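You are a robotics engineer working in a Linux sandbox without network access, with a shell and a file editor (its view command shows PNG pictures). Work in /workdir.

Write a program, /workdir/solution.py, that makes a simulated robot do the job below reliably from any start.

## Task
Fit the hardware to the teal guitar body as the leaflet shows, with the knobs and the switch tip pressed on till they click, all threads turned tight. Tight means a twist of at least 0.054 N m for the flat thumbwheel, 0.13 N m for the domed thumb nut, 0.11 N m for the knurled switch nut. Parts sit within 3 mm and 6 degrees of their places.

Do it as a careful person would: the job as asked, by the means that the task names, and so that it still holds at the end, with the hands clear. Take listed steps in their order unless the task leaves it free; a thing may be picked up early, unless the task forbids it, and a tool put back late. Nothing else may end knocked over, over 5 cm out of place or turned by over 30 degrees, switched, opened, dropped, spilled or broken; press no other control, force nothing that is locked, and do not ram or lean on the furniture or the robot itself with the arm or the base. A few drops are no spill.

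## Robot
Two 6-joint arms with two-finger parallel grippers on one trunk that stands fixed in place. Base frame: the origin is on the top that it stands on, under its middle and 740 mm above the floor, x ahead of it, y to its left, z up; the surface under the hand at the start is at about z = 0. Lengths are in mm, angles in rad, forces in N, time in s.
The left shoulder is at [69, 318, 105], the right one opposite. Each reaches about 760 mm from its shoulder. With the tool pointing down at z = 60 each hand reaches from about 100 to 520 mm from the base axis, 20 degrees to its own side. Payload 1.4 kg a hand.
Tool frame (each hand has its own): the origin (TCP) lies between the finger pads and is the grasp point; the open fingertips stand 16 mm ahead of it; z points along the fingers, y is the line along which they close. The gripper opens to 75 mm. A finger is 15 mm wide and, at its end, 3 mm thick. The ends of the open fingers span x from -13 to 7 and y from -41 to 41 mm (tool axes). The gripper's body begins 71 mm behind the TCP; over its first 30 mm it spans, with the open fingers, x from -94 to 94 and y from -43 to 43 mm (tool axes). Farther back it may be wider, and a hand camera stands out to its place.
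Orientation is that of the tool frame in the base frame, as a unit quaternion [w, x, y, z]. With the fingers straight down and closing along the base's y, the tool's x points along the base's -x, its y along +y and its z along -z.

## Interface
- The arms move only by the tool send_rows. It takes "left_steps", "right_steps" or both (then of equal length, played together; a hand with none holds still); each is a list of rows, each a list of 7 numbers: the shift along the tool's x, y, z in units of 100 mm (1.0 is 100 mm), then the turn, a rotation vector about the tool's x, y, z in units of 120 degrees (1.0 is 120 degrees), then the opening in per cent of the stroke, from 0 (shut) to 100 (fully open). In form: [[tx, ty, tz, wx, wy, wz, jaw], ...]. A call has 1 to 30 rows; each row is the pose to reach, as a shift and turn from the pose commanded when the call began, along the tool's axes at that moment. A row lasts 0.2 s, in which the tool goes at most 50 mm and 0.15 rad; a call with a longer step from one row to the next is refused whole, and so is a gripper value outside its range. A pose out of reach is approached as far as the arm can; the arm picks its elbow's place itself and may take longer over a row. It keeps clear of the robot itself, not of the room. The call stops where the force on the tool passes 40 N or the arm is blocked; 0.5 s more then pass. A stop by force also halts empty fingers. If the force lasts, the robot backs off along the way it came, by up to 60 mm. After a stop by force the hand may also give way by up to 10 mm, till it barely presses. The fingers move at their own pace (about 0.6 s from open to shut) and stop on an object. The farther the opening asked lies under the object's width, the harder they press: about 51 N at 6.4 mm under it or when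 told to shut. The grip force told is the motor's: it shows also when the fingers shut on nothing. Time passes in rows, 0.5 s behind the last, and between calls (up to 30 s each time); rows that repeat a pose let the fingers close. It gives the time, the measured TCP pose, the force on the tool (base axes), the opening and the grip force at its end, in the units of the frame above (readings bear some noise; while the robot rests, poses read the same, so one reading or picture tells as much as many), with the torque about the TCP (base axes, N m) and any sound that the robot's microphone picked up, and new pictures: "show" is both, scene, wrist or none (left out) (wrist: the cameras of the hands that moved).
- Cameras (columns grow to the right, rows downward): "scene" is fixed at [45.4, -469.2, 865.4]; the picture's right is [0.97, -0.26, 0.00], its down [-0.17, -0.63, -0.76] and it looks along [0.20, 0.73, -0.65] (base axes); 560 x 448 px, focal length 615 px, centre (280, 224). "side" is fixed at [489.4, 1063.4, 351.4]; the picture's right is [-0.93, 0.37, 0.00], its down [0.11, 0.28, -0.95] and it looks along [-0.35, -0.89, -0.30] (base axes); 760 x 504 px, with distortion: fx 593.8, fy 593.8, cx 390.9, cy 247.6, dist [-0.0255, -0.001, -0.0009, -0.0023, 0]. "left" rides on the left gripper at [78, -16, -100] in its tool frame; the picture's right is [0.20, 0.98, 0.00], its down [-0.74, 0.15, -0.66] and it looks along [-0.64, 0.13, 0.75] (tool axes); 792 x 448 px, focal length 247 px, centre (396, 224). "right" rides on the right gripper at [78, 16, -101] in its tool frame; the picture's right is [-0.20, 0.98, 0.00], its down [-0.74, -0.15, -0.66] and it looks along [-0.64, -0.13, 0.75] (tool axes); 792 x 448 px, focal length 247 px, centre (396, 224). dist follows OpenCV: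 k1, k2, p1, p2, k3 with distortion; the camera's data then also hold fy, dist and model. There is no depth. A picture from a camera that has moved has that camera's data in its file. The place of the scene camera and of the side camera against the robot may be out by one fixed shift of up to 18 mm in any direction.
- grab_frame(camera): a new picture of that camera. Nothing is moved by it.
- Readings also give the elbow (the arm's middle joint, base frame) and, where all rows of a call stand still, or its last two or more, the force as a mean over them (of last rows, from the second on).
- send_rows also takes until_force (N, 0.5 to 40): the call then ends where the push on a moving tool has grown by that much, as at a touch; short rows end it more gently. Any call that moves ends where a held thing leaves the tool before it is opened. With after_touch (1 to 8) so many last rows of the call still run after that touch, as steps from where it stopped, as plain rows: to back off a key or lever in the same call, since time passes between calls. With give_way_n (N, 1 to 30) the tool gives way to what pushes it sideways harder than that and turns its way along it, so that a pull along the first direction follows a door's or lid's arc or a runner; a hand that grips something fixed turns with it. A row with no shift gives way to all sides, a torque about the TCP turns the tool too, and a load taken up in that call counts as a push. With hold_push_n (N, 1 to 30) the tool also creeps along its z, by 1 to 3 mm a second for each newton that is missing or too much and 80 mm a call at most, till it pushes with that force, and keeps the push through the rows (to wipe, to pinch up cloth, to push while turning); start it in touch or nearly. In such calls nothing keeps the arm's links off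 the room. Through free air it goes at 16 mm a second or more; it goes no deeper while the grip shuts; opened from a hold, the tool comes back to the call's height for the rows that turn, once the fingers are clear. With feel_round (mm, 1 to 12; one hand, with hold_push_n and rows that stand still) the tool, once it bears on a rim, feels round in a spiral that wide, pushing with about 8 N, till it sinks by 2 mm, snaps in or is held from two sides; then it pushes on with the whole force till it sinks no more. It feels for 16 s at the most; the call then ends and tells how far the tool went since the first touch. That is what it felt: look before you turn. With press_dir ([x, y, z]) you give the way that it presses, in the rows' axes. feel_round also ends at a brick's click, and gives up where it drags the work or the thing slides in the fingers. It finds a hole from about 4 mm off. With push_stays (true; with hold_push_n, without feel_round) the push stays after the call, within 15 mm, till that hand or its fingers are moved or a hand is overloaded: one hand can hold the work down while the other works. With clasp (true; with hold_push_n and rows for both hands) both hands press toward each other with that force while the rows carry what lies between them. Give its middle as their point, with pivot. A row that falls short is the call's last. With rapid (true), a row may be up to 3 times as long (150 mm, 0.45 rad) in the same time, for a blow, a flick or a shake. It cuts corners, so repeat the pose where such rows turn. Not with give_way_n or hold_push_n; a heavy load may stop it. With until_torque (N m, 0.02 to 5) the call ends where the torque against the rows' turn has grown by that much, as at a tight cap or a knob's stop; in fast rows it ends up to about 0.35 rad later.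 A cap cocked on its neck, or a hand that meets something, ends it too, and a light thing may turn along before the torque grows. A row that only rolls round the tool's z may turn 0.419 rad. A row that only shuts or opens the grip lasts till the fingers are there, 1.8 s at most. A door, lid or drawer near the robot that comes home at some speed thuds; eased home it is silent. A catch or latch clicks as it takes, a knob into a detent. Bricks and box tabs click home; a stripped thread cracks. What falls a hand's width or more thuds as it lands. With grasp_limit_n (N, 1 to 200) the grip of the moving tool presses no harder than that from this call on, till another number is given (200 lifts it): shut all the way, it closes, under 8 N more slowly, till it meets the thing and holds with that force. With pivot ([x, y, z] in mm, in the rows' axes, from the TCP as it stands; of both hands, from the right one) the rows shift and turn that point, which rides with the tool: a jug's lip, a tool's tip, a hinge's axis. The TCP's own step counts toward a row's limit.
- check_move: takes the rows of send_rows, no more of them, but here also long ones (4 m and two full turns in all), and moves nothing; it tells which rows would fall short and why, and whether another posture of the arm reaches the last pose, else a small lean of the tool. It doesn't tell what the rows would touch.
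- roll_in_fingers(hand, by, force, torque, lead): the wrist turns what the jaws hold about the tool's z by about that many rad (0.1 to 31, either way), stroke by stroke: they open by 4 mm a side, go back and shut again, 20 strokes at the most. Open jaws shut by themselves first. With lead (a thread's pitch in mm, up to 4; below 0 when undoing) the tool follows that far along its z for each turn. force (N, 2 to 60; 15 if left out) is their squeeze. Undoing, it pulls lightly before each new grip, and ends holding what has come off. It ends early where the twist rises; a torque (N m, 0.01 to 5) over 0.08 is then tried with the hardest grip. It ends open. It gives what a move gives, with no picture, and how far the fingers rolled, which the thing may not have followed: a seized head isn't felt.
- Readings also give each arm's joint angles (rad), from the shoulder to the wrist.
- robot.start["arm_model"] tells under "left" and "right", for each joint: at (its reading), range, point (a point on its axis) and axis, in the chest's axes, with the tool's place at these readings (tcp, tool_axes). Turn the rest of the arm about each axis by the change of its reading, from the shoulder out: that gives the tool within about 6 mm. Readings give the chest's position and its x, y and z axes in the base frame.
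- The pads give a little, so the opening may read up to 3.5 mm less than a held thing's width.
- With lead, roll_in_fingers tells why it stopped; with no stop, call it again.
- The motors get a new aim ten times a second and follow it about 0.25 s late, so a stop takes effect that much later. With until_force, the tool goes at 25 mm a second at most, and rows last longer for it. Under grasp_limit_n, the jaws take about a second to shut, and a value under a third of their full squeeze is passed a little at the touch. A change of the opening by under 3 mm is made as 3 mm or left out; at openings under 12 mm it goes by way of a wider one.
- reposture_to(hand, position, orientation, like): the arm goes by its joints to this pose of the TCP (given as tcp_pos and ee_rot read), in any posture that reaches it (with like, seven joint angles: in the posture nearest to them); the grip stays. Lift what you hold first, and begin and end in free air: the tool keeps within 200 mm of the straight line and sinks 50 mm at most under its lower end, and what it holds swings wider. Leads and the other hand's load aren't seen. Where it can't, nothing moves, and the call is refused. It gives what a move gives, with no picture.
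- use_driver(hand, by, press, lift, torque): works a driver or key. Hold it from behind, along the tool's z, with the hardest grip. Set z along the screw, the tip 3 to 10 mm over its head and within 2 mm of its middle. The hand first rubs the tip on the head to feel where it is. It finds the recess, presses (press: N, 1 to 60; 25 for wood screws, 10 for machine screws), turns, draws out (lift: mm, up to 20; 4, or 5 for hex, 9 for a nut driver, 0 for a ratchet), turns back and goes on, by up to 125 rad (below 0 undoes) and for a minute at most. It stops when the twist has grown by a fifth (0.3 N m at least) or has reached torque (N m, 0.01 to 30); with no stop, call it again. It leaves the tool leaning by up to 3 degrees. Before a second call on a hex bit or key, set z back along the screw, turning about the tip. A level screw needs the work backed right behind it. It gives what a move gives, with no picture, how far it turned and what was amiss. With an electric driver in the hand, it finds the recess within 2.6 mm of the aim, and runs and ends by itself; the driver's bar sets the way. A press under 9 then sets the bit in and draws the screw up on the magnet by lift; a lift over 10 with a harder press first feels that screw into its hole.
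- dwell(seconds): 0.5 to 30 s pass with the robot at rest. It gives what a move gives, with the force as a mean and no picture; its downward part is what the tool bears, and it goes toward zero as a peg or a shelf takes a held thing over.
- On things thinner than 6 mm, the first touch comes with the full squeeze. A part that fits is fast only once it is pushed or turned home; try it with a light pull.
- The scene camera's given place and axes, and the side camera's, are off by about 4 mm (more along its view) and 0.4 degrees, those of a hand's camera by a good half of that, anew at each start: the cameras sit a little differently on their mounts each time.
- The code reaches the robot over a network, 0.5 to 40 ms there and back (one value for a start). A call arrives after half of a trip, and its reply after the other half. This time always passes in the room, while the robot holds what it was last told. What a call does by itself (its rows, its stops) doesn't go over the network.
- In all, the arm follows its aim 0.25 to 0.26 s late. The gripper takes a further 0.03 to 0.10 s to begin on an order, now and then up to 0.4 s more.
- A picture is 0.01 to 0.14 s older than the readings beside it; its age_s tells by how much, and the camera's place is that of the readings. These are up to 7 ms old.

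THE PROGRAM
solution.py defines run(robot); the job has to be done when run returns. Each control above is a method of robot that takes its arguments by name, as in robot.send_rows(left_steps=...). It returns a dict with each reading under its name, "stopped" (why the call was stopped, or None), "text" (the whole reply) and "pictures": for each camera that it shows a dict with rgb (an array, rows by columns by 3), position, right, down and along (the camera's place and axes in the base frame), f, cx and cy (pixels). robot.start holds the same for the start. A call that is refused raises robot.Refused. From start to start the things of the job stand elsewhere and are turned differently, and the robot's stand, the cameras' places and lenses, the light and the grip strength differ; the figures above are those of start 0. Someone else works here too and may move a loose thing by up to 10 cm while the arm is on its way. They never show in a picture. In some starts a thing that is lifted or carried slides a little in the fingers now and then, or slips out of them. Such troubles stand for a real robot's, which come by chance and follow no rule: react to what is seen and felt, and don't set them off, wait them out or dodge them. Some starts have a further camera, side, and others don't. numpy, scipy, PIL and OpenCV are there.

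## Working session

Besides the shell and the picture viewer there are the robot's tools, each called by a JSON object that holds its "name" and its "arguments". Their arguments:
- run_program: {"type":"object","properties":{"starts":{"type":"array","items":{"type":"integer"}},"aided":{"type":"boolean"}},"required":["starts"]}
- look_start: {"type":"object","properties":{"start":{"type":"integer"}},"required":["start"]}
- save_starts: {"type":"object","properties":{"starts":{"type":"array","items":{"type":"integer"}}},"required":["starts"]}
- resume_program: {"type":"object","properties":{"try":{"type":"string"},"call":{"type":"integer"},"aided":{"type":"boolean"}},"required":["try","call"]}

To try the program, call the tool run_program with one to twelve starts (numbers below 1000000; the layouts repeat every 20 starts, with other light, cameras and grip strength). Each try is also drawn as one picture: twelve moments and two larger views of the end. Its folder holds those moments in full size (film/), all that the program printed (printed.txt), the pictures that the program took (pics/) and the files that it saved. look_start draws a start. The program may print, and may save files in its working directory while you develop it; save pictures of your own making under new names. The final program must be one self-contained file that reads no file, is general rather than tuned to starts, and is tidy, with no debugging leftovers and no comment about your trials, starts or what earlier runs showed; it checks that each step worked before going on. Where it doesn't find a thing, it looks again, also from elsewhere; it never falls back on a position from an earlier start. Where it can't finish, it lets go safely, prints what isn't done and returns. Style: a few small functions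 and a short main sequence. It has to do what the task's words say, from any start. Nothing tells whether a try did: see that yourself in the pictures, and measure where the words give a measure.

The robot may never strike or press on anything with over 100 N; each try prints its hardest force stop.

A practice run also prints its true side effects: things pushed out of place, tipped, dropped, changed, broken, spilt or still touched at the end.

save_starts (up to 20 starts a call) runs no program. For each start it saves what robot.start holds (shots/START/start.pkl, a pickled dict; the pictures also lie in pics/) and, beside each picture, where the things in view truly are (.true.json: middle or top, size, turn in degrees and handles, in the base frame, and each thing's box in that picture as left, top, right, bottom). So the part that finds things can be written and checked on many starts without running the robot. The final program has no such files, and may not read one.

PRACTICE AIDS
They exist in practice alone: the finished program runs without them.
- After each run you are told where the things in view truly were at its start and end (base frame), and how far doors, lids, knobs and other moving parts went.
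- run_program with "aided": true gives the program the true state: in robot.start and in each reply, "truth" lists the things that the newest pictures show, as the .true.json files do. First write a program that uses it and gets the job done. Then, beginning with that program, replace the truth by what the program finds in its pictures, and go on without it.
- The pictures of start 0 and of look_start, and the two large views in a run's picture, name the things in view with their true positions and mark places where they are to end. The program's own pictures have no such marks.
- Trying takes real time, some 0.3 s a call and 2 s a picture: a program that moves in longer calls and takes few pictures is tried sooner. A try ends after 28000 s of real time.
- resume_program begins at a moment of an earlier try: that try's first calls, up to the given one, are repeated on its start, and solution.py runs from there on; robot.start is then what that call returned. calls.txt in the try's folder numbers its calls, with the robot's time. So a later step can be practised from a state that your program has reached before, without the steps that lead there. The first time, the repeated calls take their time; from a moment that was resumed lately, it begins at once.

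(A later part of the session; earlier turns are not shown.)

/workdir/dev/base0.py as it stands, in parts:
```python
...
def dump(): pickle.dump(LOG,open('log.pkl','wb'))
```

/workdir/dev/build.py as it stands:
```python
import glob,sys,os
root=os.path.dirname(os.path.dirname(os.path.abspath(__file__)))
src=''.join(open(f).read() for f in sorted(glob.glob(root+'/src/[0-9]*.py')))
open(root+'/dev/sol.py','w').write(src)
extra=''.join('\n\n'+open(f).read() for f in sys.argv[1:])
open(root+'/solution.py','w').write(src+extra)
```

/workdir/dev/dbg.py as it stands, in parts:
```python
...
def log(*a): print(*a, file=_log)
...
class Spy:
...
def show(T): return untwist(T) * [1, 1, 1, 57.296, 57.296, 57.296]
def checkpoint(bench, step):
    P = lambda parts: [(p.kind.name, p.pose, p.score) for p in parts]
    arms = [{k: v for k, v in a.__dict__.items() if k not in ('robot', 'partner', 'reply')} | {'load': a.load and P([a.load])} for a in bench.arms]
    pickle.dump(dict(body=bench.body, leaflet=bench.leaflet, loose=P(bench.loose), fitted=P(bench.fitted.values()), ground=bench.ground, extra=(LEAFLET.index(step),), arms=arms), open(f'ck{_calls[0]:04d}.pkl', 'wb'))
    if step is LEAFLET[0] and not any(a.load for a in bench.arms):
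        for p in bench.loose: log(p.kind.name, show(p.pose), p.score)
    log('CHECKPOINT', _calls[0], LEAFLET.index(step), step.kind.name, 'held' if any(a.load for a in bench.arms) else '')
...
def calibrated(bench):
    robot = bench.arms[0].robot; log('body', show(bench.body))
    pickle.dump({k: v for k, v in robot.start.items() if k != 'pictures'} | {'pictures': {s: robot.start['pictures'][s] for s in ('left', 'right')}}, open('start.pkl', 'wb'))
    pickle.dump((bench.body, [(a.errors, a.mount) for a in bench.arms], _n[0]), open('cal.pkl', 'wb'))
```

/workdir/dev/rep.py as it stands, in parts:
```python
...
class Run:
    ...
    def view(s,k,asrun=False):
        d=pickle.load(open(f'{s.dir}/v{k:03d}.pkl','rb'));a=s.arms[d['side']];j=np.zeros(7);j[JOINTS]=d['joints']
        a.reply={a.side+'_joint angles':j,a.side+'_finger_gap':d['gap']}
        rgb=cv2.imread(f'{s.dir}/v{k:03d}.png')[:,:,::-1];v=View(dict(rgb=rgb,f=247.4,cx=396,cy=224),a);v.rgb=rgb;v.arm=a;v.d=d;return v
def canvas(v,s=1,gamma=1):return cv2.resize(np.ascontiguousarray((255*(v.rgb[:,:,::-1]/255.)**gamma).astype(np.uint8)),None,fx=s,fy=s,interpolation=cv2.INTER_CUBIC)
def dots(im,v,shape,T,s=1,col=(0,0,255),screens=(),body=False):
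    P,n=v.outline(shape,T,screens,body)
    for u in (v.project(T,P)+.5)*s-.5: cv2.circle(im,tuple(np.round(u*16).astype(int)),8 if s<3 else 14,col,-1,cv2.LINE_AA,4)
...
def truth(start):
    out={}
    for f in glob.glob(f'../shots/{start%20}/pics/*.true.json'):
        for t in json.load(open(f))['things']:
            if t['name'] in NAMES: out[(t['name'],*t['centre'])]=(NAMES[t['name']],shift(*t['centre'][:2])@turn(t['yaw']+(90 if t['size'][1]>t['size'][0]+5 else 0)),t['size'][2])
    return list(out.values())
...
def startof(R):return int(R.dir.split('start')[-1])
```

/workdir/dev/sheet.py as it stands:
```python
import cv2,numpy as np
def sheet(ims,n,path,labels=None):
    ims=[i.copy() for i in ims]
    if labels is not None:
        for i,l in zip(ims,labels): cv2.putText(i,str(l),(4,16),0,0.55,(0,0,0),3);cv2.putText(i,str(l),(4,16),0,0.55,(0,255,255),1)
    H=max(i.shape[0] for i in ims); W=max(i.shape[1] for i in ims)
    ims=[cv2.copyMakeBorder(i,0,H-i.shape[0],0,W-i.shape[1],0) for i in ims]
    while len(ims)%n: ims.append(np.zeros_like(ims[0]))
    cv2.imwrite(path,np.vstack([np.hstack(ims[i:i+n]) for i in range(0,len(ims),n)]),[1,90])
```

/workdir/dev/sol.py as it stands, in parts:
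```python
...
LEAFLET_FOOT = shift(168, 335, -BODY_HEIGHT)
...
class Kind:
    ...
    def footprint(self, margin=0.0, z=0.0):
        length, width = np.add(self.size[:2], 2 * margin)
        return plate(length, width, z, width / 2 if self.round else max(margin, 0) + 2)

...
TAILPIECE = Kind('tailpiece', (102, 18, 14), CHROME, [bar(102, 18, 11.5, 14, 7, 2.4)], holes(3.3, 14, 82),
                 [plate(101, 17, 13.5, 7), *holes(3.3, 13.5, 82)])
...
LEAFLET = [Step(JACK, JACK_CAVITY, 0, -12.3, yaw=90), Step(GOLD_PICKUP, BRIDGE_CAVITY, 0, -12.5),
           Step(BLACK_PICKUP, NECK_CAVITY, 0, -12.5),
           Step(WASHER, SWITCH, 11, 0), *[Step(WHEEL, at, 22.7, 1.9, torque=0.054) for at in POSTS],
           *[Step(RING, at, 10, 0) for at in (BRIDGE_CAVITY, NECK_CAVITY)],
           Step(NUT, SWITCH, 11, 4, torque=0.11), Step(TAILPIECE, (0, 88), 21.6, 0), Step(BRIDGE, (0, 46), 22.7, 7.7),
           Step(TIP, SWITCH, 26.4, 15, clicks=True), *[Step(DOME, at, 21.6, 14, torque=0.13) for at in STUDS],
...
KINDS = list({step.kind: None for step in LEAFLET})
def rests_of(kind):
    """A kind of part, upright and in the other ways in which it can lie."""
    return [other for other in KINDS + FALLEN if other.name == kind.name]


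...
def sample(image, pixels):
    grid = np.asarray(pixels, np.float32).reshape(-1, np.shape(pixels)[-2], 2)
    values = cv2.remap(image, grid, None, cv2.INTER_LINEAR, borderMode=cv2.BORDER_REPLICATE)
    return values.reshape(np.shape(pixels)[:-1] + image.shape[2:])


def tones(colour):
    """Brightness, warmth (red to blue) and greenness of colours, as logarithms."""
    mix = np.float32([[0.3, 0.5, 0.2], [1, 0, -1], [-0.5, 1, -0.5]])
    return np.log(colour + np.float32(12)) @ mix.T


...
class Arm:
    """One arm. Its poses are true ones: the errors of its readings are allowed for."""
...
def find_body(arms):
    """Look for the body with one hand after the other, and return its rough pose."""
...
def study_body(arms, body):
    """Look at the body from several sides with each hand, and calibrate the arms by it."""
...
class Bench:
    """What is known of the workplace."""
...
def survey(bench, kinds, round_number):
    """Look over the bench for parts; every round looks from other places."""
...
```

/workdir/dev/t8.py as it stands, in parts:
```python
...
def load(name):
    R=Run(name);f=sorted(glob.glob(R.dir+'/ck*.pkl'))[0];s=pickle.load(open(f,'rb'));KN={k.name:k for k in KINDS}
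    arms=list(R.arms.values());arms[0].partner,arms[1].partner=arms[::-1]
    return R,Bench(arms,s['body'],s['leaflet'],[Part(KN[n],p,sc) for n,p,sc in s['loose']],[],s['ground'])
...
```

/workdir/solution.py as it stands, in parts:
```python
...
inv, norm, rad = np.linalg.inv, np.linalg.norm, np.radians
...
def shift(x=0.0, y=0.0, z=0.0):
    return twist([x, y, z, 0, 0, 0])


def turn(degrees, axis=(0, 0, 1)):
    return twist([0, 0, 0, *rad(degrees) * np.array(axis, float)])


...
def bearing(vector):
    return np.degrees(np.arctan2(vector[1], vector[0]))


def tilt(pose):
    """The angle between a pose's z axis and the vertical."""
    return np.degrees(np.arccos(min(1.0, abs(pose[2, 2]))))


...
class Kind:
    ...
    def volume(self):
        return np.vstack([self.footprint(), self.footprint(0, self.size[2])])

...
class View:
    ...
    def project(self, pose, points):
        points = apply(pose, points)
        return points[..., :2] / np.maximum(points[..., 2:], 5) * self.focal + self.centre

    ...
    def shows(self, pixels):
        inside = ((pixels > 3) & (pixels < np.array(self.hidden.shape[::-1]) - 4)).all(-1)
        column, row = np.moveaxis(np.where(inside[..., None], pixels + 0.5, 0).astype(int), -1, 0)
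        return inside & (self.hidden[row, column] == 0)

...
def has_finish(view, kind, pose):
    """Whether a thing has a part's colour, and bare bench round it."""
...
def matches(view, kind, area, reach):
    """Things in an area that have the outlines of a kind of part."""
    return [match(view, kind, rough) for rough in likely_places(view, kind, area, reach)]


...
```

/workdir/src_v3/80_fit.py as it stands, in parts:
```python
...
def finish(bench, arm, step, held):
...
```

```bash
cd /workdir/dev; cat rep.py | head -60; cat > e_setup.py <<'E'
def run(robot):
    robot = Spy(robot)
    arms = [Arm(robot, 'left'), Arm(robot, 'right')]
    arms[0].partner, arms[1].partner = arms[::-1]
    body = study_body(arms[::-1], find_body(arms))
    bench = Bench(arms, body, body @ LEAFLET_FOOT)
    calibrated(bench)
    survey(bench, KINDS, 0)
    checkpoint(bench, LEAFLET[0])
    for k in (1,):
        log('ROUND', k)
        survey(bench, rests_of(TAILPIECE), k)
        for p in bench.loose:
            if p.kind.name == 'tailpiece': log(p.kind.name, p.kind.tipped, show(p.pose), p.score)
E
python3 build.py dbg.py e_setup.py
```

```text
from sol import *
from sheet import sheet
import pickle,glob,time,sys,re
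np.set_printoptions(precision=2,suppress=True,linewidth=200)
def show(T): return untwist(T)*[1,1,1,57.296,57.296,57.296]
class Rob: pass
class Run:
    def __init__(s,name):
        s.dir=glob.glob(f'../runs/{name}*')[0];r=Rob();r.start=pickle.load(open(s.dir+'/start.pkl','rb'));s.arms={h:Arm(r,h) for h in('left','right')}
        try:
            s.body,cal,s.ncal=pickle.load(open(s.dir+'/cal.pkl','rb'))
            for a,(e,m) in zip(s.arms.values(),cal):a.errors,a.mount=e,m
        except FileNotFoundError: pass
        s.n=len(glob.glob(s.dir+'/v*.png'))
    def view(s,k,asrun=False):
        d=pickle.load(open(f'{s.dir}/v{k:03d}.pkl','rb'));a=s.arms[d['side']];j=np.zeros(7);j[JOINTS]=d['joints']
        a.reply={a.side+'_joint angles':j,a.side+'_finger_gap':d['gap']}
        rgb=cv2.imread(f'{s.dir}/v{k:03d}.png')[:,:,::-1];v=View(dict(rgb=rgb,f=247.4,cx=396,cy=224),a);v.rgb=rgb;v.arm=a;v.d=d;return v
def canvas(v,s=1,gamma=1):return cv2.resize(np.ascontiguousarray((255*(v.rgb[:,:,::-1]/255.)**gamma).astype(np.uint8)),None,fx=s,fy=s,interpolation=cv2.INTER_CUBIC)
def dots(im,v,shape,T,s=1,col=(0,0,255),screens=(),body=False):
    P,n=v.outline(shape,T,screens,body)
    for u in (v.project(T,P)+.5)*s-.5: cv2.circle(im,tuple(np.round(u*16).astype(int)),8 if s<3 else 14,col,-1,cv2.LINE_AA,4)
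import json
NAMES={'open black pickup':'black pickup','cream pickup ring':'ring','covered gold pickup':'gold pickup','saddle bridge':'bridge','tailpiece':'tailpiece','jack plate':'jack plate','cream switch washer':'washer','flat thumbwheel':'thumbwheel','domed thumb nut':'domed nut','black knob':'black knob','orange knob':'orange knob'}
def truth(start):
    out={}
    for f in glob.glob(f'../shots/{start%20}/pics/*.true.json'):
        for t in json.load(open(f))['things']:
            if t['name'] in NAMES: out[(t['name'],*t['centre'])]=(NAMES[t['name']],shift(*t['centre'][:2])@turn(t['yaw']+(90 if t['size'][1]>t['size'][0]+5 else 0)),t['size'][2])
    return list(out.values())
SURV=[f'012_start{s}' for s in(21,22,24,25,27,28,29,30)]+['011_start3','011_start6']
def startof(R):return int(R.dir.split('start')[-1])
```

{"name": "run_program", "arguments": {"starts": [480,493], "aided": true}}

```text
start 480: the program ran to its end; ended at 170 s after 110 calls; force stops 0; side effects: none; picture: runs/063_start480/film.png
truly, at the start (base frame, mm): open black pickup middle [230.0, 325.0, 13.0], turned -34.0 degrees; cream pickup ring middle [375.0, 330.0, 4.0], turned 0.0 degrees; covered gold pickup middle [306.0, 317.0, 13.0], turned -7.0 degrees; cream pickup ring middle [455.0, 327.0, 4.0], turned 12.0 degrees; saddle bridge middle [495.0, 496.0, 7.0], turned -2.0 degrees; tailpiece middle [549.0, 496.0, 7.0], turned 5.0 degrees; jack plate middle [441.0, 422.0, 9.0], turned -64.0 degrees; cream switch washer middle [271.0, 415.0, 2.0], turned -67.0 degrees; flat thumbwheel middle [151.0, 505.0, 3.0], turned -61.0 degrees; domed thumb nut middle [251.0, 536.0, 7.0], turned -86.0 degrees; flat thumbwheel middle [210.0, 513.0, 3.0], turned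 -62.0 degrees; domed thumb nut middle [176.0, 430.0, 7.0], turned -87.0 degrees; black knob middle [294.0, 551.0, 8.0], turned -86.0 degrees; black knob middle [359.0, 473.0, 8.0], turned -71.0 degrees; orange knob middle [288.0, 484.0, 8.0], turned -87.0 degrees; orange knob middle [140.0, 306.0, 8.0], turned -126.0 degrees
truly, at the end (base frame, mm): open black pickup middle [230.0, 325.0, 13.0], turned -34.0 degrees; cream pickup ring middle [375.0, 330.0, 4.0], turned 0.0 degrees; covered gold pickup middle [306.0, 317.0, 13.0], turned -7.0 degrees; cream pickup ring middle [455.0, 327.0, 4.0], turned 12.0 degrees; saddle bridge middle [495.0, 496.0, 7.0], turned -2.0 degrees; tailpiece middle [549.0, 496.0, 7.0], turned 5.0 degrees; jack plate middle [441.0, 422.0, 9.0], turned -64.0 degrees; cream switch washer middle [271.0, 415.0, 2.0], turned -67.0 degrees; flat thumbwheel middle [151.0, 505.0, 3.0], turned -61.0 degrees; domed thumb nut middle [251.0, 536.0, 7.0], turned -86.0 degrees; flat thumbwheel middle [210.0, 513.0, 3.0], turned -62.0 degrees; domed thumb nut middle [176.0, 430.0, 7.0], turned -87.0 degrees; black knob middle [294.0, 551.0, 8.0], turned -86.0 degrees; black knob middle [359.0, 473.0, 8.0], turned -71.0 degrees; orange knob middle [288.0, 484.0, 8.0], turned -87.0 degrees; orange knob middle [140.0, 306.0, 8.0], turned -126.0 degrees

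start 493: the program ran to its end; ended at 164 s after 109 calls; force stops 0; side effects: none; picture: runs/063_start493/film.png
truly, at the start (base frame, mm): open black pickup middle [148.0, 227.0, 13.0], turned 12.0 degrees; cream pickup ring middle [377.0, 322.0, 4.0], turned -11.0 degrees; covered gold pickup middle [261.0, 321.0, 13.0], turned 0.0 degrees; cream pickup ring middle [474.0, 318.0, 4.0], turned -1.0 degrees; saddle bridge middle [476.0, 449.0, 7.0], turned -19.0 degrees; tailpiece middle [591.0, 473.0, 7.0], turned 10.0 degrees; jack plate middle [369.0, 520.0, 9.0], turned -85.0 degrees; cream switch washer middle [301.0, 425.0, 2.0], turned -92.0 degrees; flat thumbwheel middle [147.0, 397.0, 3.0], turned -101.0 degrees; domed thumb nut middle [261.0, 511.0, 7.0], turned -60.0 degrees; flat thumbwheel middle [178.0, 471.0, 3.0], turned -75.0 degrees; domed thumb nut middle [313.0, 367.0, 7.0], turned -75.0 degrees; black knob middle [423.0, 522.0, 8.0], turned -119.0 degrees; black knob middle [310.0, 503.0, 8.0], turned -104.0 degrees; orange knob middle [171.0, 319.0, 8.0], turned -87.0 degrees; orange knob middle [240.0, 419.0, 8.0], turned -100.0 degrees
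truly, at the end (base frame, mm): open black pickup middle [148.0, 227.0, 13.0], turned 12.0 degrees; cream pickup ring middle [377.0, 322.0, 4.0], turned -11.0 degrees; covered gold pickup middle [261.0, 321.0, 13.0], turned 0.0 degrees; cream pickup ring middle [474.0, 318.0, 4.0], turned -1.0 degrees; saddle bridge middle [476.0, 449.0, 7.0], turned -19.0 degrees; tailpiece middle [591.0, 473.0, 7.0], turned 10.0 degrees; jack plate middle [369.0, 520.0, 9.0], turned -85.0 degrees; cream switch washer middle [301.0, 425.0, 2.0], turned -92.0 degrees; flat thumbwheel middle [147.0, 397.0, 3.0], turned -101.0 degrees; domed thumb nut middle [261.0, 511.0, 7.0], turned -60.0 degrees; flat thumbwheel middle [178.0, 471.0, 3.0], turned -75.0 degrees; domed thumb nut middle [313.0, 367.0, 7.0], turned -75.0 degrees; black knob middle [423.0, 522.0, 8.0], turned -119.0 degrees; black knob middle [310.0, 503.0, 8.0], turned -104.0 degrees; orange knob middle [171.0, 319.0, 8.0], turned -87.0 degrees; orange knob middle [240.0, 419.0, 8.0], turned -100.0 degrees
```

```bash
cd /workdir; cp solution_clean_v13.py solution.py; cd dev; grep -v "^  " ../runs/063_start480/log.txt | head -60; cat > tp.py <<'E'
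from rep import *
R=Run(sys.argv[1]);T=[t for t in truth(startof(R)) if t[0]=='tailpiece'][0][1]
for k in range(R.ncal+1,R.n+1):
    v=R.view(k);px=v.project(inv(v.camera)@T,TAILPIECE.volume());sh=v.shows(px).mean()
    out=[]
    for K in rests_of(TAILPIECE):
        ahead=min(150,v.camera[2,3]*np.tan(rad(tilt(v.camera)))-50)
        area=shift(*v.camera[:2,3])@turn(bearing(v.camera[:3,2]))@shift(ahead)
        loc=(inv(area)@T)[:2,3]
        for p in matches(v,K,area,(160,280)):
            near=norm(p.place-T[:2,3])<25
            if near or p.score>.57: out.append('%s%d %s %.2f %s'%('*' if near else '',K.tipped,p.place.round(),p.score,has_finish(v,K,inv(v.camera)@p.pose)))
    print(k,'shown %.2f'%sh,'dist %.0f'%norm(v.camera[:3,3]-T[:3,3]),loc.round(),' | '.join(out))
E
PYTHONPATH=.:$PYTHONPATH python3 tp.py 063_start480
```

```text
body [343.78  64.64  44.04   0.     0.    -0.94]
washer [268.56 417.1   -0.08   0.     0.   151.72] 0.9700293991296544
gold pickup [310.53 317.19   0.5    0.     0.    81.93] 0.9522778083862474
orange knob [139.37 311.12  -0.65   0.     0.   -77.96] 0.9698854546175248
orange knob [290.38 488.49  -0.14   0.     0.    18.4 ] 0.9657248010719289
ring [375.86 331.36  -0.66   0.     0.    89.  ] 0.9653717006589327
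switch nut [384.82 425.13   0.04   0.     0.    11.78] 0.965050058080343
thumbwheel [151.67 514.68   0.01   0.     0.    18.39] 0.9507974622612034
black knob [357.4  472.05  -0.34   0.     0.   151.71] 0.9428868712998352
thumbwheel [211.42 517.37  -0.06   0.     0.    11.82] 0.9531445177044822
ring [456.66 326.44  -1.42   0.     0.   -79.16] 0.951016475426691
switch tip [157.82 204.75   0.01   0.     0.   -32.67] 0.9512988387641279
bridge [495.02 492.77  -0.46   0.     0.    85.76] 0.9656492534765223
black knob [293.47 553.66  -0.27   0.     0.   151.68] 0.9405327127192094
black pickup [227.07 328.42  -0.68   0.     0.    55.6 ] 0.885935152313939
domed nut [252.66 541.06   0.15   0.     0.    11.79] 0.8845366780838614
domed nut [174.41 434.56   0.23   0.     0.    86.41] 0.8733993481689822
jack plate [440.08 420.28  -1.63   0.     0.   113.71] 0.9109768158650394
tailpiece [548.24 491.14  -0.33   0.     0.    92.75] 0.9357159384669588
switch nut [267.44 354.69  -0.36   0.     0.   -33.62] 0.6883808279660153
CHECKPOINT 70 0 jack plate 
ROUND 1
tailpiece 90 [296.49 676.14   0.09   0.     0.    -2.79] 0.6890453960524728
tailpiece 90 [415.73 320.4   -0.26   0.     0.   -79.25] 0.64411935781903
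14 shown 0.00 dist 338 [-220.  227.] 0 [397. 194.] 0.58 False | 90 [606. 237.] 0.61 False | 90 [606. 237.] 0.62 False | 90 [585. 245.] 0.60 False | 90 [584. 245.] 0.63 False
15 shown 0.00 dist 385 [-342.  232.] 
16 shown 0.00 dist 427 [-497.   66.] 90 [274. 225.] 0.68 False | 90 [274. 224.] 0.66 False | 90 [248. 215.] 0.64 False | 90 [248. 214.] 0.63 False
17 shown 0.00 dist 517 [-431.  362.] 90 [233. -61.] 0.64 False | 90 [234. -60.] 0.64 False | 90 [230. -75.] 0.57 False | 90 [230. -75.] 0.59 False
18 shown 0.00 dist 648 [-410.  550.] 
19 shown 0.00 dist 684 [-87. 644.] 
20 shown 0.00 dist 538 [-458.  369.] 90 [-104.  153.] 0.60 False | 90 [-106.  153.] 0.61 False
21 shown 0.50 dist 570 [120. 485.] 0 [224. 329.] 0.62 True | 0 [241. 318.] 0.62 False | 0 [257. 341.] 0.60 True | 90 [220.  68.] 0.57 False | 90 [227.  61.] 0.58 False | 90 [228.  60.] 0.58 False | 90 [218.  77.] 0.57 True | 90 [217.  77.] 0.57 False
22 shown 0.50 dist 563 [ 30. 476.] 0 [240. 316.] 0.61 True | 0 [256. 339.] 0.60 True | 0 [226.  97.] 0.58 False
23 shown 0.50 dist 470 [ -6. 379.] 90 [614. 295.] 0.58 False
24 shown 0.00 dist 501 [291.  32.] 0 [232. 353.] 0.57 True | 90 [339. 311.] 0.64 True | 90 [340. 312.] 0.66 True
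25 shown 0.00 dist 481 [341.  92.] 0 [243. 582.] 0.59 False | 0 [337. 331.] 0.61 True | 90 [280. 591.] 0.69 False | 90 [280. 592.] 0.68 False | 90 [268. 591.] 0.69 False | 90 [268. 593.] 0.70 False
26 shown 0.00 dist 454 [ 208. -147.] 0 [148. 612.] 0.77 False | 0 [156. 612.] 0.73 False | 0 [178. 610.] 0.73 False | 0 [174. 581.] 0.69 False | 90 [180. 602.] 0.75 False | 90 [181. 601.] 0.69 False | 90 [167. 600.] 0.72 False | 90 [167. 602.] 0.66 False | 90 [161. 602.] 0.70 True | 90 [161. 602.] 0.60 True
27 shown 0.00 dist 368 [-302. -232.] 0 [299. 649.] 0.62 False | 0 [281. 650.] 0.65 False | 0 [260. 665.] 0.65 False | 0 [272. 651.] 0.71 False | 90 [256. 659.] 0.60 False | 90 [257. 661.] 0.59 False | 90 [285. 658.] 0.62 False | 90 [285. 660.] 0.61 False | 90 [271. 658.] 0.59 False | 90 [272. 660.] 0.59 False | 90 [316. 644.] 0.69 False | 90 [317. 646.] 0.69 False
28 shown 0.00 dist 334 [-216. -222.] 0 [245. 739.] 0.70 False | 0 [443. 722.] 0.62 False | 0 [250. 731.] 0.59 False | 0 [234. 732.] 0.58 False | 0 [227. 732.] 0.62 False | 90 [248. 714.] 0.69 False | 90 [249. 716.] 0.69 False
29 shown 1.00 dist 322 [ -36. -182.] *0 [548. 491.] 0.94 True | 0 [491. 496.] 0.64 False | 0 [354. 687.] 0.57 False | 0 [368. 686.] 0.62 False | *90 [544. 490.] 0.75 True | *90 [544. 489.] 0.62 True | 90 [439. 677.] 0.63 False | 90 [439. 679.] 0.62 False
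30 shown 0.50 dist 324 [77. 40.] *0 [552. 492.] 0.95 False | 0 [494. 488.] 0.68 False | 0 [385. 636.] 0.69 False | 0 [495. 497.] 0.66 False | 0 [474. 647.] 0.57 False | 90 [468. 641.] 0.58 False | 90 [468. 643.] 0.57 False | *90 [548. 491.] 0.83 False | *90 [549. 490.] 0.81 False | 90 [380. 643.] 0.64 False | 90 [380. 645.] 0.64 False | 90 [366. 644.] 0.59 False | 90 [366. 646.] 0.59 False | 90 [359. 644.] 0.61 False | 90 [359. 646.] 0.61 False
31 shown 0.00 dist 494 [281. -18.] 0 [305. 705.] 0.64 False | 0 [116. 686.] 0.60 False | 0 [264. 706.] 0.62 False
32 shown 0.50 dist 470 [ 185. -321.] 0 [319. 326.] 0.61 False | 0 [229. 303.] 0.78 False | 90 [403. 313.] 0.66 True
33 shown 0.50 dist 327 [-152.  223.] 90 [610. 363.] 0.60 False
34 shown 0.00 dist 369 [-285.  245.] 
35 shown 0.00 dist 403 [-454.  115.] 0 [340.  17.] 0.77 False | 90 [297. 225.] 0.60 False | 90 [299. 225.] 0.59 False
36 shown 0.00 dist 494 [-372.  370.] 0 [367. -59.] 0.69 False | 90 [232. -53.] 0.62 False | 90 [368. -55.] 0.73 False | 90 [368. -56.] 0.73 False
37 shown 0.00 dist 624 [-350.  548.] 0 [497.  -0.] 0.57 False
38 shown 0.00 dist 655 [-43. 611.] 90 [232. -50.] 0.58 False | 90 [232. -50.] 0.58 False | 90 [237.  40.] 0.69 False | 90 [238.  41.] 0.70 False | 90 [230.  54.] 0.72 False | 90 [231.  54.] 0.71 False | 90 [227.  60.] 0.69 False | 90 [228.  61.] 0.68 False
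39 shown 0.00 dist 523 [-405.  388.] 
40 shown 0.50 dist 553 [161. 446.] 0 [254. 342.] 0.58 True | 0 [238. 319.] 0.61 True | 90 [209. 150.] 0.66 False | 90 [210. 150.] 0.61 False | 90 [416. 320.] 0.64 True
41 shown 1.00 dist 546 [ 81. 433.] 0 [255. 340.] 0.61 True | 0 [238. 316.] 0.60 True | 90 [206. 149.] 0.57 False
42 shown 1.00 dist 430 [ 25. 320.] 90 [491.  49.] 0.59 False | 90 [493.  49.] 0.58 False
43 shown 0.25 dist 472 [257. -18.] 90 [298. 342.] 0.66 False | 90 [298. 342.] 0.66 False
44 shown 0.00 dist 463 [331.  25.] 0 [266. 599.] 0.64 False | 90 [248. 591.] 0.76 False | 90 [248. 593.] 0.76 False | 90 [267. 592.] 0.72 False | 90 [266. 593.] 0.72 False | 90 [225. 592.] 0.72 False | 90 [225. 594.] 0.73 False
45 shown 0.00 dist 429 [ 152. -190.] 0 [128. 586.] 0.61 False | 0 [ 96. 587.] 0.74 False | 0 [110. 587.] 0.59 False
46 shown 0.00 dist 357 [-345. -177.] 0 [290. 679.] 0.69 False | 0 [297. 679.] 0.69 False | 0 [224. 306.] 0.58 True | 90 [296. 674.] 0.70 False | 90 [296. 676.] 0.69 True | 90 [196. 718.] 0.73 False | 90 [252. 677.] 0.74 False | 90 [252. 679.] 0.74 False
47 shown 0.00 dist 341 [-286. -200.] 90 [381. 748.] 0.57 False | 90 [380. 750.] 0.57 False
48 shown 0.50 dist 316 [-108. -199.] *0 [545. 489.] 0.94 False | 0 [489. 497.] 0.68 False | *0 [543. 503.] 0.41 True | 0 [391. 742.] 0.72 False | 90 [388. 734.] 0.70 False | 90 [388. 735.] 0.67 False | 90 [372. 735.] 0.70 False | 90 [371. 736.] 0.70 False | *90 [541. 486.] 0.81 False | *90 [542. 484.] 0.77 False | 90 [487. 498.] 0.70 False
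49 shown 0.60 dist 310 [ 59. -30.] *0 [549. 491.] 0.95 False | 0 [492. 498.] 0.62 False | 0 [376. 706.] 0.68 False | 0 [394. 706.] 0.73 False | 90 [377. 697.] 0.76 False | 90 [378. 699.] 0.76 False | 90 [387. 697.] 0.74 False | 90 [387. 699.] 0.74 False | 90 [326. 677.] 0.58 False | 90 [326. 679.] 0.58 False | 90 [352. 698.] 0.73 False | 90 [353. 700.] 0.74 False | 90 [343. 678.] 0.57 False
50 shown 0.00 dist 499 [279. -92.] 0 [201. 743.] 0.67 False | 0 [220. 743.] 0.77 False | 0 [273. 715.] 0.65 False | 0 [108. 709.] 0.62 False | 0 [184. 743.] 0.64 False | 90 [199. 735.] 0.70 False | 90 [198. 736.] 0.60 False | 90 [212. 735.] 0.66 False | 90 [213. 735.] 0.58 False | 90 [131. 715.] 0.58 False | 90 [132. 717.] 0.58 False | 90 [264. 710.] 0.58 False | 90 [264. 712.] 0.59 False | 90 [173. 735.] 0.68 False | 90 [173. 736.] 0.64 False
51 shown 1.00 dist 472 [ 121. -365.] 0 [279. 310.] 0.62 False
```

```bash
cd /workdir/dev; cat > tp2.py <<'E'
from rep import *
def detail(view,kind,pose):
    height = kind.size[2] if kind.tipped else kind.face[0][0, 2]
    rim = kind.footprint(4)
    rim[:, 2] = np.where(rim[:, :2] @ inv(pose)[:2, 3] < 0, height, 0)
    face = kind.face[0] * [*(1 - 3.6 / np.ptp(kind.face[0], axis=0)[:2]), 1]
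    rim, face = (view.project(pose, np.vstack([loop, (loop + np.roll(loop, 1, 0)) / 2])) for loop in (rim, face))
    sf,sr=view.shows(face).mean(),view.shows(rim).mean()
    if sf==0 or sr==0: return sf,sr,0,np.zeros(3)
    rim, face = (tones(sample(view.image, pixels[view.shows(pixels)])) for pixels in (rim, face))
    contrast = np.median(face, 0) - np.median(rim, 0)
    wooden = (abs(rim - view.bench_tones) < [0.8, 0.3, 0.09]).all(1).mean()
    return sf,sr,wooden,contrast
if __name__=='__main__':
    R=Run(sys.argv[1]);T=[t for t in truth(startof(R)) if t[0]=='tailpiece'][0][1];ims=[]
    for k in map(int,sys.argv[2:]):
        v=R.view(k);p=max(matches(v,TAILPIECE,shift(*T[:3,3]),(60,60)),key=lambda p:p.score)
        print(k,p.score,detail(v,TAILPIECE,inv(v.camera)@p.pose),v.bench_tones)
        im=canvas(v);dots(im,v,TAILPIECE.shape,inv(v.camera)@p.pose);ims.append(im)
    cv2.imwrite('../view/a.png',np.vstack([np.hstack(ims[:2]),np.hstack(ims[2:4])]))
E
PYTHONPATH=.:$PYTHONPATH python3 tp2.py 063_start480 29 30 48 49
```

```text
29 0.9344203352740101 (np.float64(1.0), np.float64(1.0), np.float64(1.0), array([ 0.05, -0.27, -0.03], dtype=float32)) [5.12 0.57 0.05]
30 0.9513396122101613 (np.float64(0.5625), np.float64(0.5208333333333334), np.float64(1.0), array([ 0.08, -0.46, -0.05], dtype=float32)) [4.87 0.57 0.04]
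48 0.9302456231080951 (np.float64(0.5208333333333334), np.float64(0.5208333333333334), np.float64(1.0), array([-0.08, -0.23, -0.03], dtype=float32)) [4.95 0.59 0.05]
49 0.9464163287409508 (np.float64(0.5833333333333334), np.float64(0.6041666666666666), np.float64(1.0), array([-0.09, -0.24, -0.03], dtype=float32)) [4.87 0.59 0.05]
```

View /workdir/view/a.png

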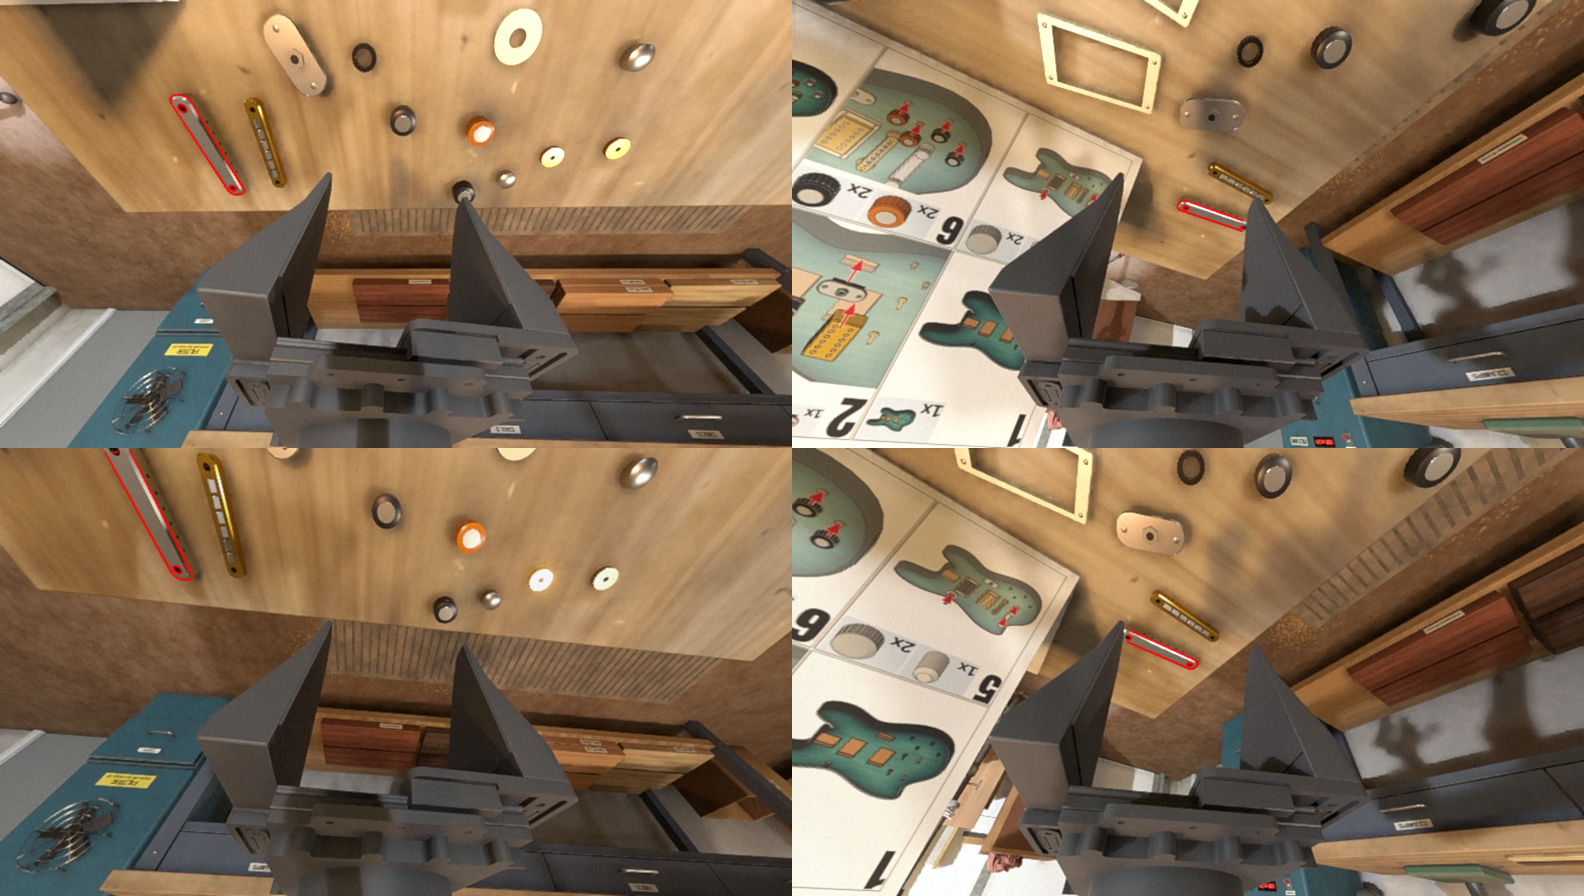

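```bash
cd /workdir/runs/062_start480; python3 - <<'E'
import glob,os,cv2,numpy as np,json
calls=[l.split() for l in open('calls.txt')]
g=[int(c[0]) for c in calls if c[3]=='grab_frame']
p=sorted(glob.glob('pics/*.png'),key=lambda f:int(os.path.basename(f).split('_')[0]));p=p[len(p)-len(g):]
for c,f in zip(g,p):
    j=json.load(open(f[:-3]+'json'))
    pos=j.get('position') or j.get('pos')
    if (c>655 and pos[2]<175) or 55<c<72: print(c,os.path.basename(f),np.round(pos))
E
```

```text
56 068_left.png [254. 253. 239.]
58 071_left.png [304. 366. 244.]
60 073_left.png [320. 461. 242.]
62 076_left.png [358. 402. 240.]
64 078_left.png [360. 367. 228.]
66 081_left.png [124. 426. 238.]
68 083_left.png [160. 392. 233.]
666 718_left.png [277. 442. 151.]
768 823_right.png [118.  63. 153.]
870 927_left.png [ 27. 573. 152.]
888 946_left.png [180. 658. 154.]
989 1049_left.png [334. 691. 160.]
1009 1069_right.png [115.  37. 128.]
1113 1175_left.png [167. 665. 153.]
1131 1194_left.png [184. 606. 158.]
1149 1212_left.png [220. 578. 157.]
1154 1217_left.png [221. 574. 114.]
1178 1241_right.png [105.  50. 139.]
1278 1343_left.png [ 30. 573. 151.]
1296 1361_left.png [ 91. 554. 154.]
1301 1366_left.png [124. 553. 111.]
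1412 1479_left.png [133. 201. 170.]
1471 1539_left.png [204. 669. 153.]
```

```bash
cd /workdir/dev; nproc; cat > cov6.py <<'E'
from rep import *
from tp2 import detail
from multiprocessing import Pool
def even(view,kind,pose):
    L,W=np.ptp(kind.face[0],axis=0)[:2]-3.6
    g=np.array([(x*L/2,y*W/2,kind.face[0][0,2]) for x in np.linspace(-1,1,9) for y in (-.7,.7)])
    return view.shows(view.project(pose,g)).mean()
def one(name):
    R=Run(name);log=open(R.dir+'/log.txt').read().split('CHECKPOINT')[0];last=int(re.findall(r'\[view (\d+)\]',log)[-1]);out=[]
    for k in range(R.ncal+1,last+1):
        v=R.view(k)
        ahead=min(150,v.camera[2,3]*np.tan(rad(tilt(v.camera)))-50)
        area=shift(*v.camera[:2,3])@turn(bearing(v.camera[:3,2]))@shift(ahead)
        for K in KINDS:
            if K.small: continue
            for p in matches(v,K,area,(160,280)):
                if p.score>.62:
                    P=inv(v.camera)@p.pose;out.append((k-R.ncal,K.name,p.pose,p.score,*detail(v,K,P),even(v,K,P)))
    return name,out
names=[d.split('/')[-1] for d in sorted(glob.glob('../runs/058_start*')+glob.glob('../runs/060_start*')+glob.glob('../runs/063_start*'))]
with Pool(2) as p: res=dict(p.map(one,names))
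pickle.dump(res,open('/tmp/cov6.pkl','wb'))
E
time OMP_NUM_THREADS=1 PYTHONPATH=.:$PYTHONPATH python3 cov6.py; cat > cov7.py <<'E'
from rep import *
res=pickle.load(open('/tmp/cov6.pkl','rb'));KN={k.name:k for k in KINDS}
for name,out in res.items():
    T=[t for t in truth(int(name.split('start')[1])) if not KN[t[0]].small];line=name+' '
    def ok(o,rule):
        k,n,P,s,sf,sr,w,c,ev=o;K=KN[n]
        return (sf if rule==0 else ev)>=.7 and sr>=.3 and w>.6 and (c>K.finish[0]).all() and (c<K.finish[1]).all()
    for t in sorted(T,key=lambda t:t[0]):
        near=[o for o in out if o[1]==t[0] and norm(o[2][:2,3]-t[1][:2,3])<15]
        line+='%s %d/%d/%d  '%(t[0][:4],sum(ok(o,0) for o in near),sum(ok(o,1) for o in near),len(near))
    false=[o for o in out if not any(norm(o[2][:2,3]-t[1][:2,3])<15 and o[1]==t[0] for t in T)]
    print(line,'| false',[(sum(ok(o,r) for o in false),round(float(max([o[3] for o in false if ok(o,r)],default=0)),2)) for r in (0,1)])
E
PYTHONPATH=.:$PYTHONPATH python3 cov7.py
```

```text
2
058_start440 blac 9/9/9  brid 2/2/2  gold 16/16/16  jack 3/5/5  ring 11/11/11  ring 6/6/7  tail 1/2/2   | false [(np.int64(3), 0.72), (np.int64(4), 0.72)]
058_start441 blac 6/7/9  brid 0/0/0  gold 13/13/15  jack 1/1/1  ring 6/7/10  ring 7/6/7  tail 1/1/1   | false [(np.int64(11), 0.97), (np.int64(13), 0.98)]
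058_start442 blac 4/4/6  brid 5/6/7  gold 10/9/11  jack 6/6/7  ring 13/12/14  ring 5/5/9  tail 5/5/6   | false [(np.int64(10), 0.87), (np.int64(10), 0.87)]
058_start443 blac 5/6/6  brid 0/0/0  gold 6/6/8  jack 0/0/0  ring 2/2/4  ring 1/1/2  tail 0/0/0   | false [(np.int64(41), 0.98), (np.int64(43), 0.98)]
058_start446 blac 4/4/5  brid 0/0/0  gold 5/5/7  jack 0/0/0  ring 0/0/2  ring 2/2/6  tail 0/0/1   | false [(np.int64(35), 0.98), (np.int64(36), 0.98)]
058_start447 blac 7/7/7  brid 5/5/6  gold 9/10/12  jack 8/8/8  ring 11/11/16  ring 7/7/8  tail 2/3/4   | false [(np.int64(3), 0.69), (np.int64(4), 0.69)]
058_start449 blac 4/4/5  brid 3/4/5  gold 8/9/15  jack 7/8/8  ring 10/10/12  ring 5/5/8  tail 4/6/6   | false [(np.int64(8), 0.83), (np.int64(8), 0.83)]
058_start452 blac 5/5/5  brid 3/3/3  gold 8/8/10  jack 4/5/5  ring 10/10/12  ring 4/4/4  tail 1/1/1   | false [(np.int64(19), 0.95), (np.int64(23), 0.95)]
058_start453 blac 0/0/0  brid 0/0/0  gold 0/0/0  jack 0/0/0  ring 0/0/0  ring 0/0/0  tail 0/0/0   | false [(np.int64(55), 0.97), (np.int64(57), 0.97)]
058_start454 blac 5/5/5  brid 5/6/8  gold 10/10/12  jack 6/7/7  ring 10/9/14  ring 8/8/9  tail 1/2/2   | false [(np.int64(9), 0.89), (np.int64(9), 0.89)]
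058_start457 blac 5/4/6  brid 4/5/6  gold 13/13/13  jack 7/8/8  ring 11/11/15  ring 5/6/7  tail 4/5/5   | false [(np.int64(2), 0.76), (np.int64(2), 0.76)]
058_start458 blac 5/4/6  brid 3/4/5  gold 13/14/16  jack 7/8/8  ring 11/10/17  ring 6/6/8  tail 5/5/5   | false [(np.int64(3), 0.66), (np.int64(3), 0.66)]
060_start444 blac 5/5/8  brid 1/4/4  gold 11/10/11  jack 4/5/5  ring 4/6/13  ring 5/3/7  tail 3/3/3   | false [(np.int64(4), 0.94), (np.int64(4), 0.94)]
060_start445 blac 4/4/6  brid 0/1/1  gold 7/7/9  jack 0/0/0  ring 3/3/5  ring 4/4/5  tail 0/0/0   | false [(np.int64(31), 0.97), (np.int64(35), 0.97)]
060_start448 blac 7/6/8  brid 2/2/2  gold 17/18/18  jack 6/6/6  ring 7/7/10  ring 9/10/11  tail 2/2/2   | false [(np.int64(8), 0.74), (np.int64(8), 0.74)]
060_start450 blac 4/4/5  brid 2/3/4  gold 13/15/15  jack 4/4/4  ring 8/9/10  ring 5/7/8  tail 2/2/2   | false [(np.int64(7), 0.7), (np.int64(7), 0.7)]
060_start451 blac 5/6/7  brid 1/1/1  gold 11/11/12  jack 0/0/0  ring 6/6/7  ring 3/4/5  tail 1/1/1   | false [(np.int64(28), 0.96), (np.int64(30), 0.96)]
060_start455 blac 5/5/6  brid 3/3/3  gold 7/8/9  jack 4/4/4  ring 2/4/5  ring 3/4/4  tail 2/2/2   | false [(np.int64(10), 0.86), (np.int64(11), 0.86)]
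060_start456 blac 10/11/11  brid 3/3/3  gold 15/16/17  jack 2/2/3  ring 11/10/16  ring 6/7/8  tail 1/2/2   | false [(np.int64(14), 0.73), (np.int64(14), 0.73)]
060_start459 blac 6/6/9  brid 0/0/0  gold 4/4/7  jack 0/0/0  ring 3/5/7  ring 1/2/3  tail 0/0/0   | false [(np.int64(19), 0.96), (np.int64(19), 0.96)]
060_start460 blac 10/10/11  brid 2/2/2  gold 16/17/18  jack 3/6/6  ring 10/10/12  ring 7/7/8  tail 1/2/2   | false [(np.int64(7), 0.68), (np.int64(9), 0.81)]
060_start461 blac 6/7/8  brid 1/1/1  gold 11/11/12  jack 1/1/1  ring 5/6/9  ring 8/7/10  tail 0/0/0   | false [(np.int64(11), 0.95), (np.int64(14), 0.97)]
060_start462 blac 4/4/5  brid 5/5/5  gold 9/10/11  jack 6/6/7  ring 10/9/14  ring 4/4/5  tail 5/5/6   | false [(np.int64(9), 0.9), (np.int64(9), 0.9)]
060_start463 blac 5/5/6  brid 0/0/0  gold 7/7/11  jack 0/0/0  ring 5/7/8  ring 2/2/3  tail 0/0/0   | false [(np.int64(36), 0.97), (np.int64(37), 0.97)]
063_start480 blac 8/8/9  brid 2/2/2  gold 15/15/17  jack 3/5/5  ring 9/9/12  ring 6/6/9  tail 1/2/2   | false [(np.int64(3), 0.7), (np.int64(3), 0.7)]
063_start493 blac 0/0/0  brid 0/0/0  gold 0/0/0  jack 0/0/0  ring 0/0/0  ring 0/0/0  tail 0/0/0   | false [(np.int64(56), 0.97), (np.int64(57), 0.97)]
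real	6m20.683s
user	11m10.899s
sys	0m30.642s
```

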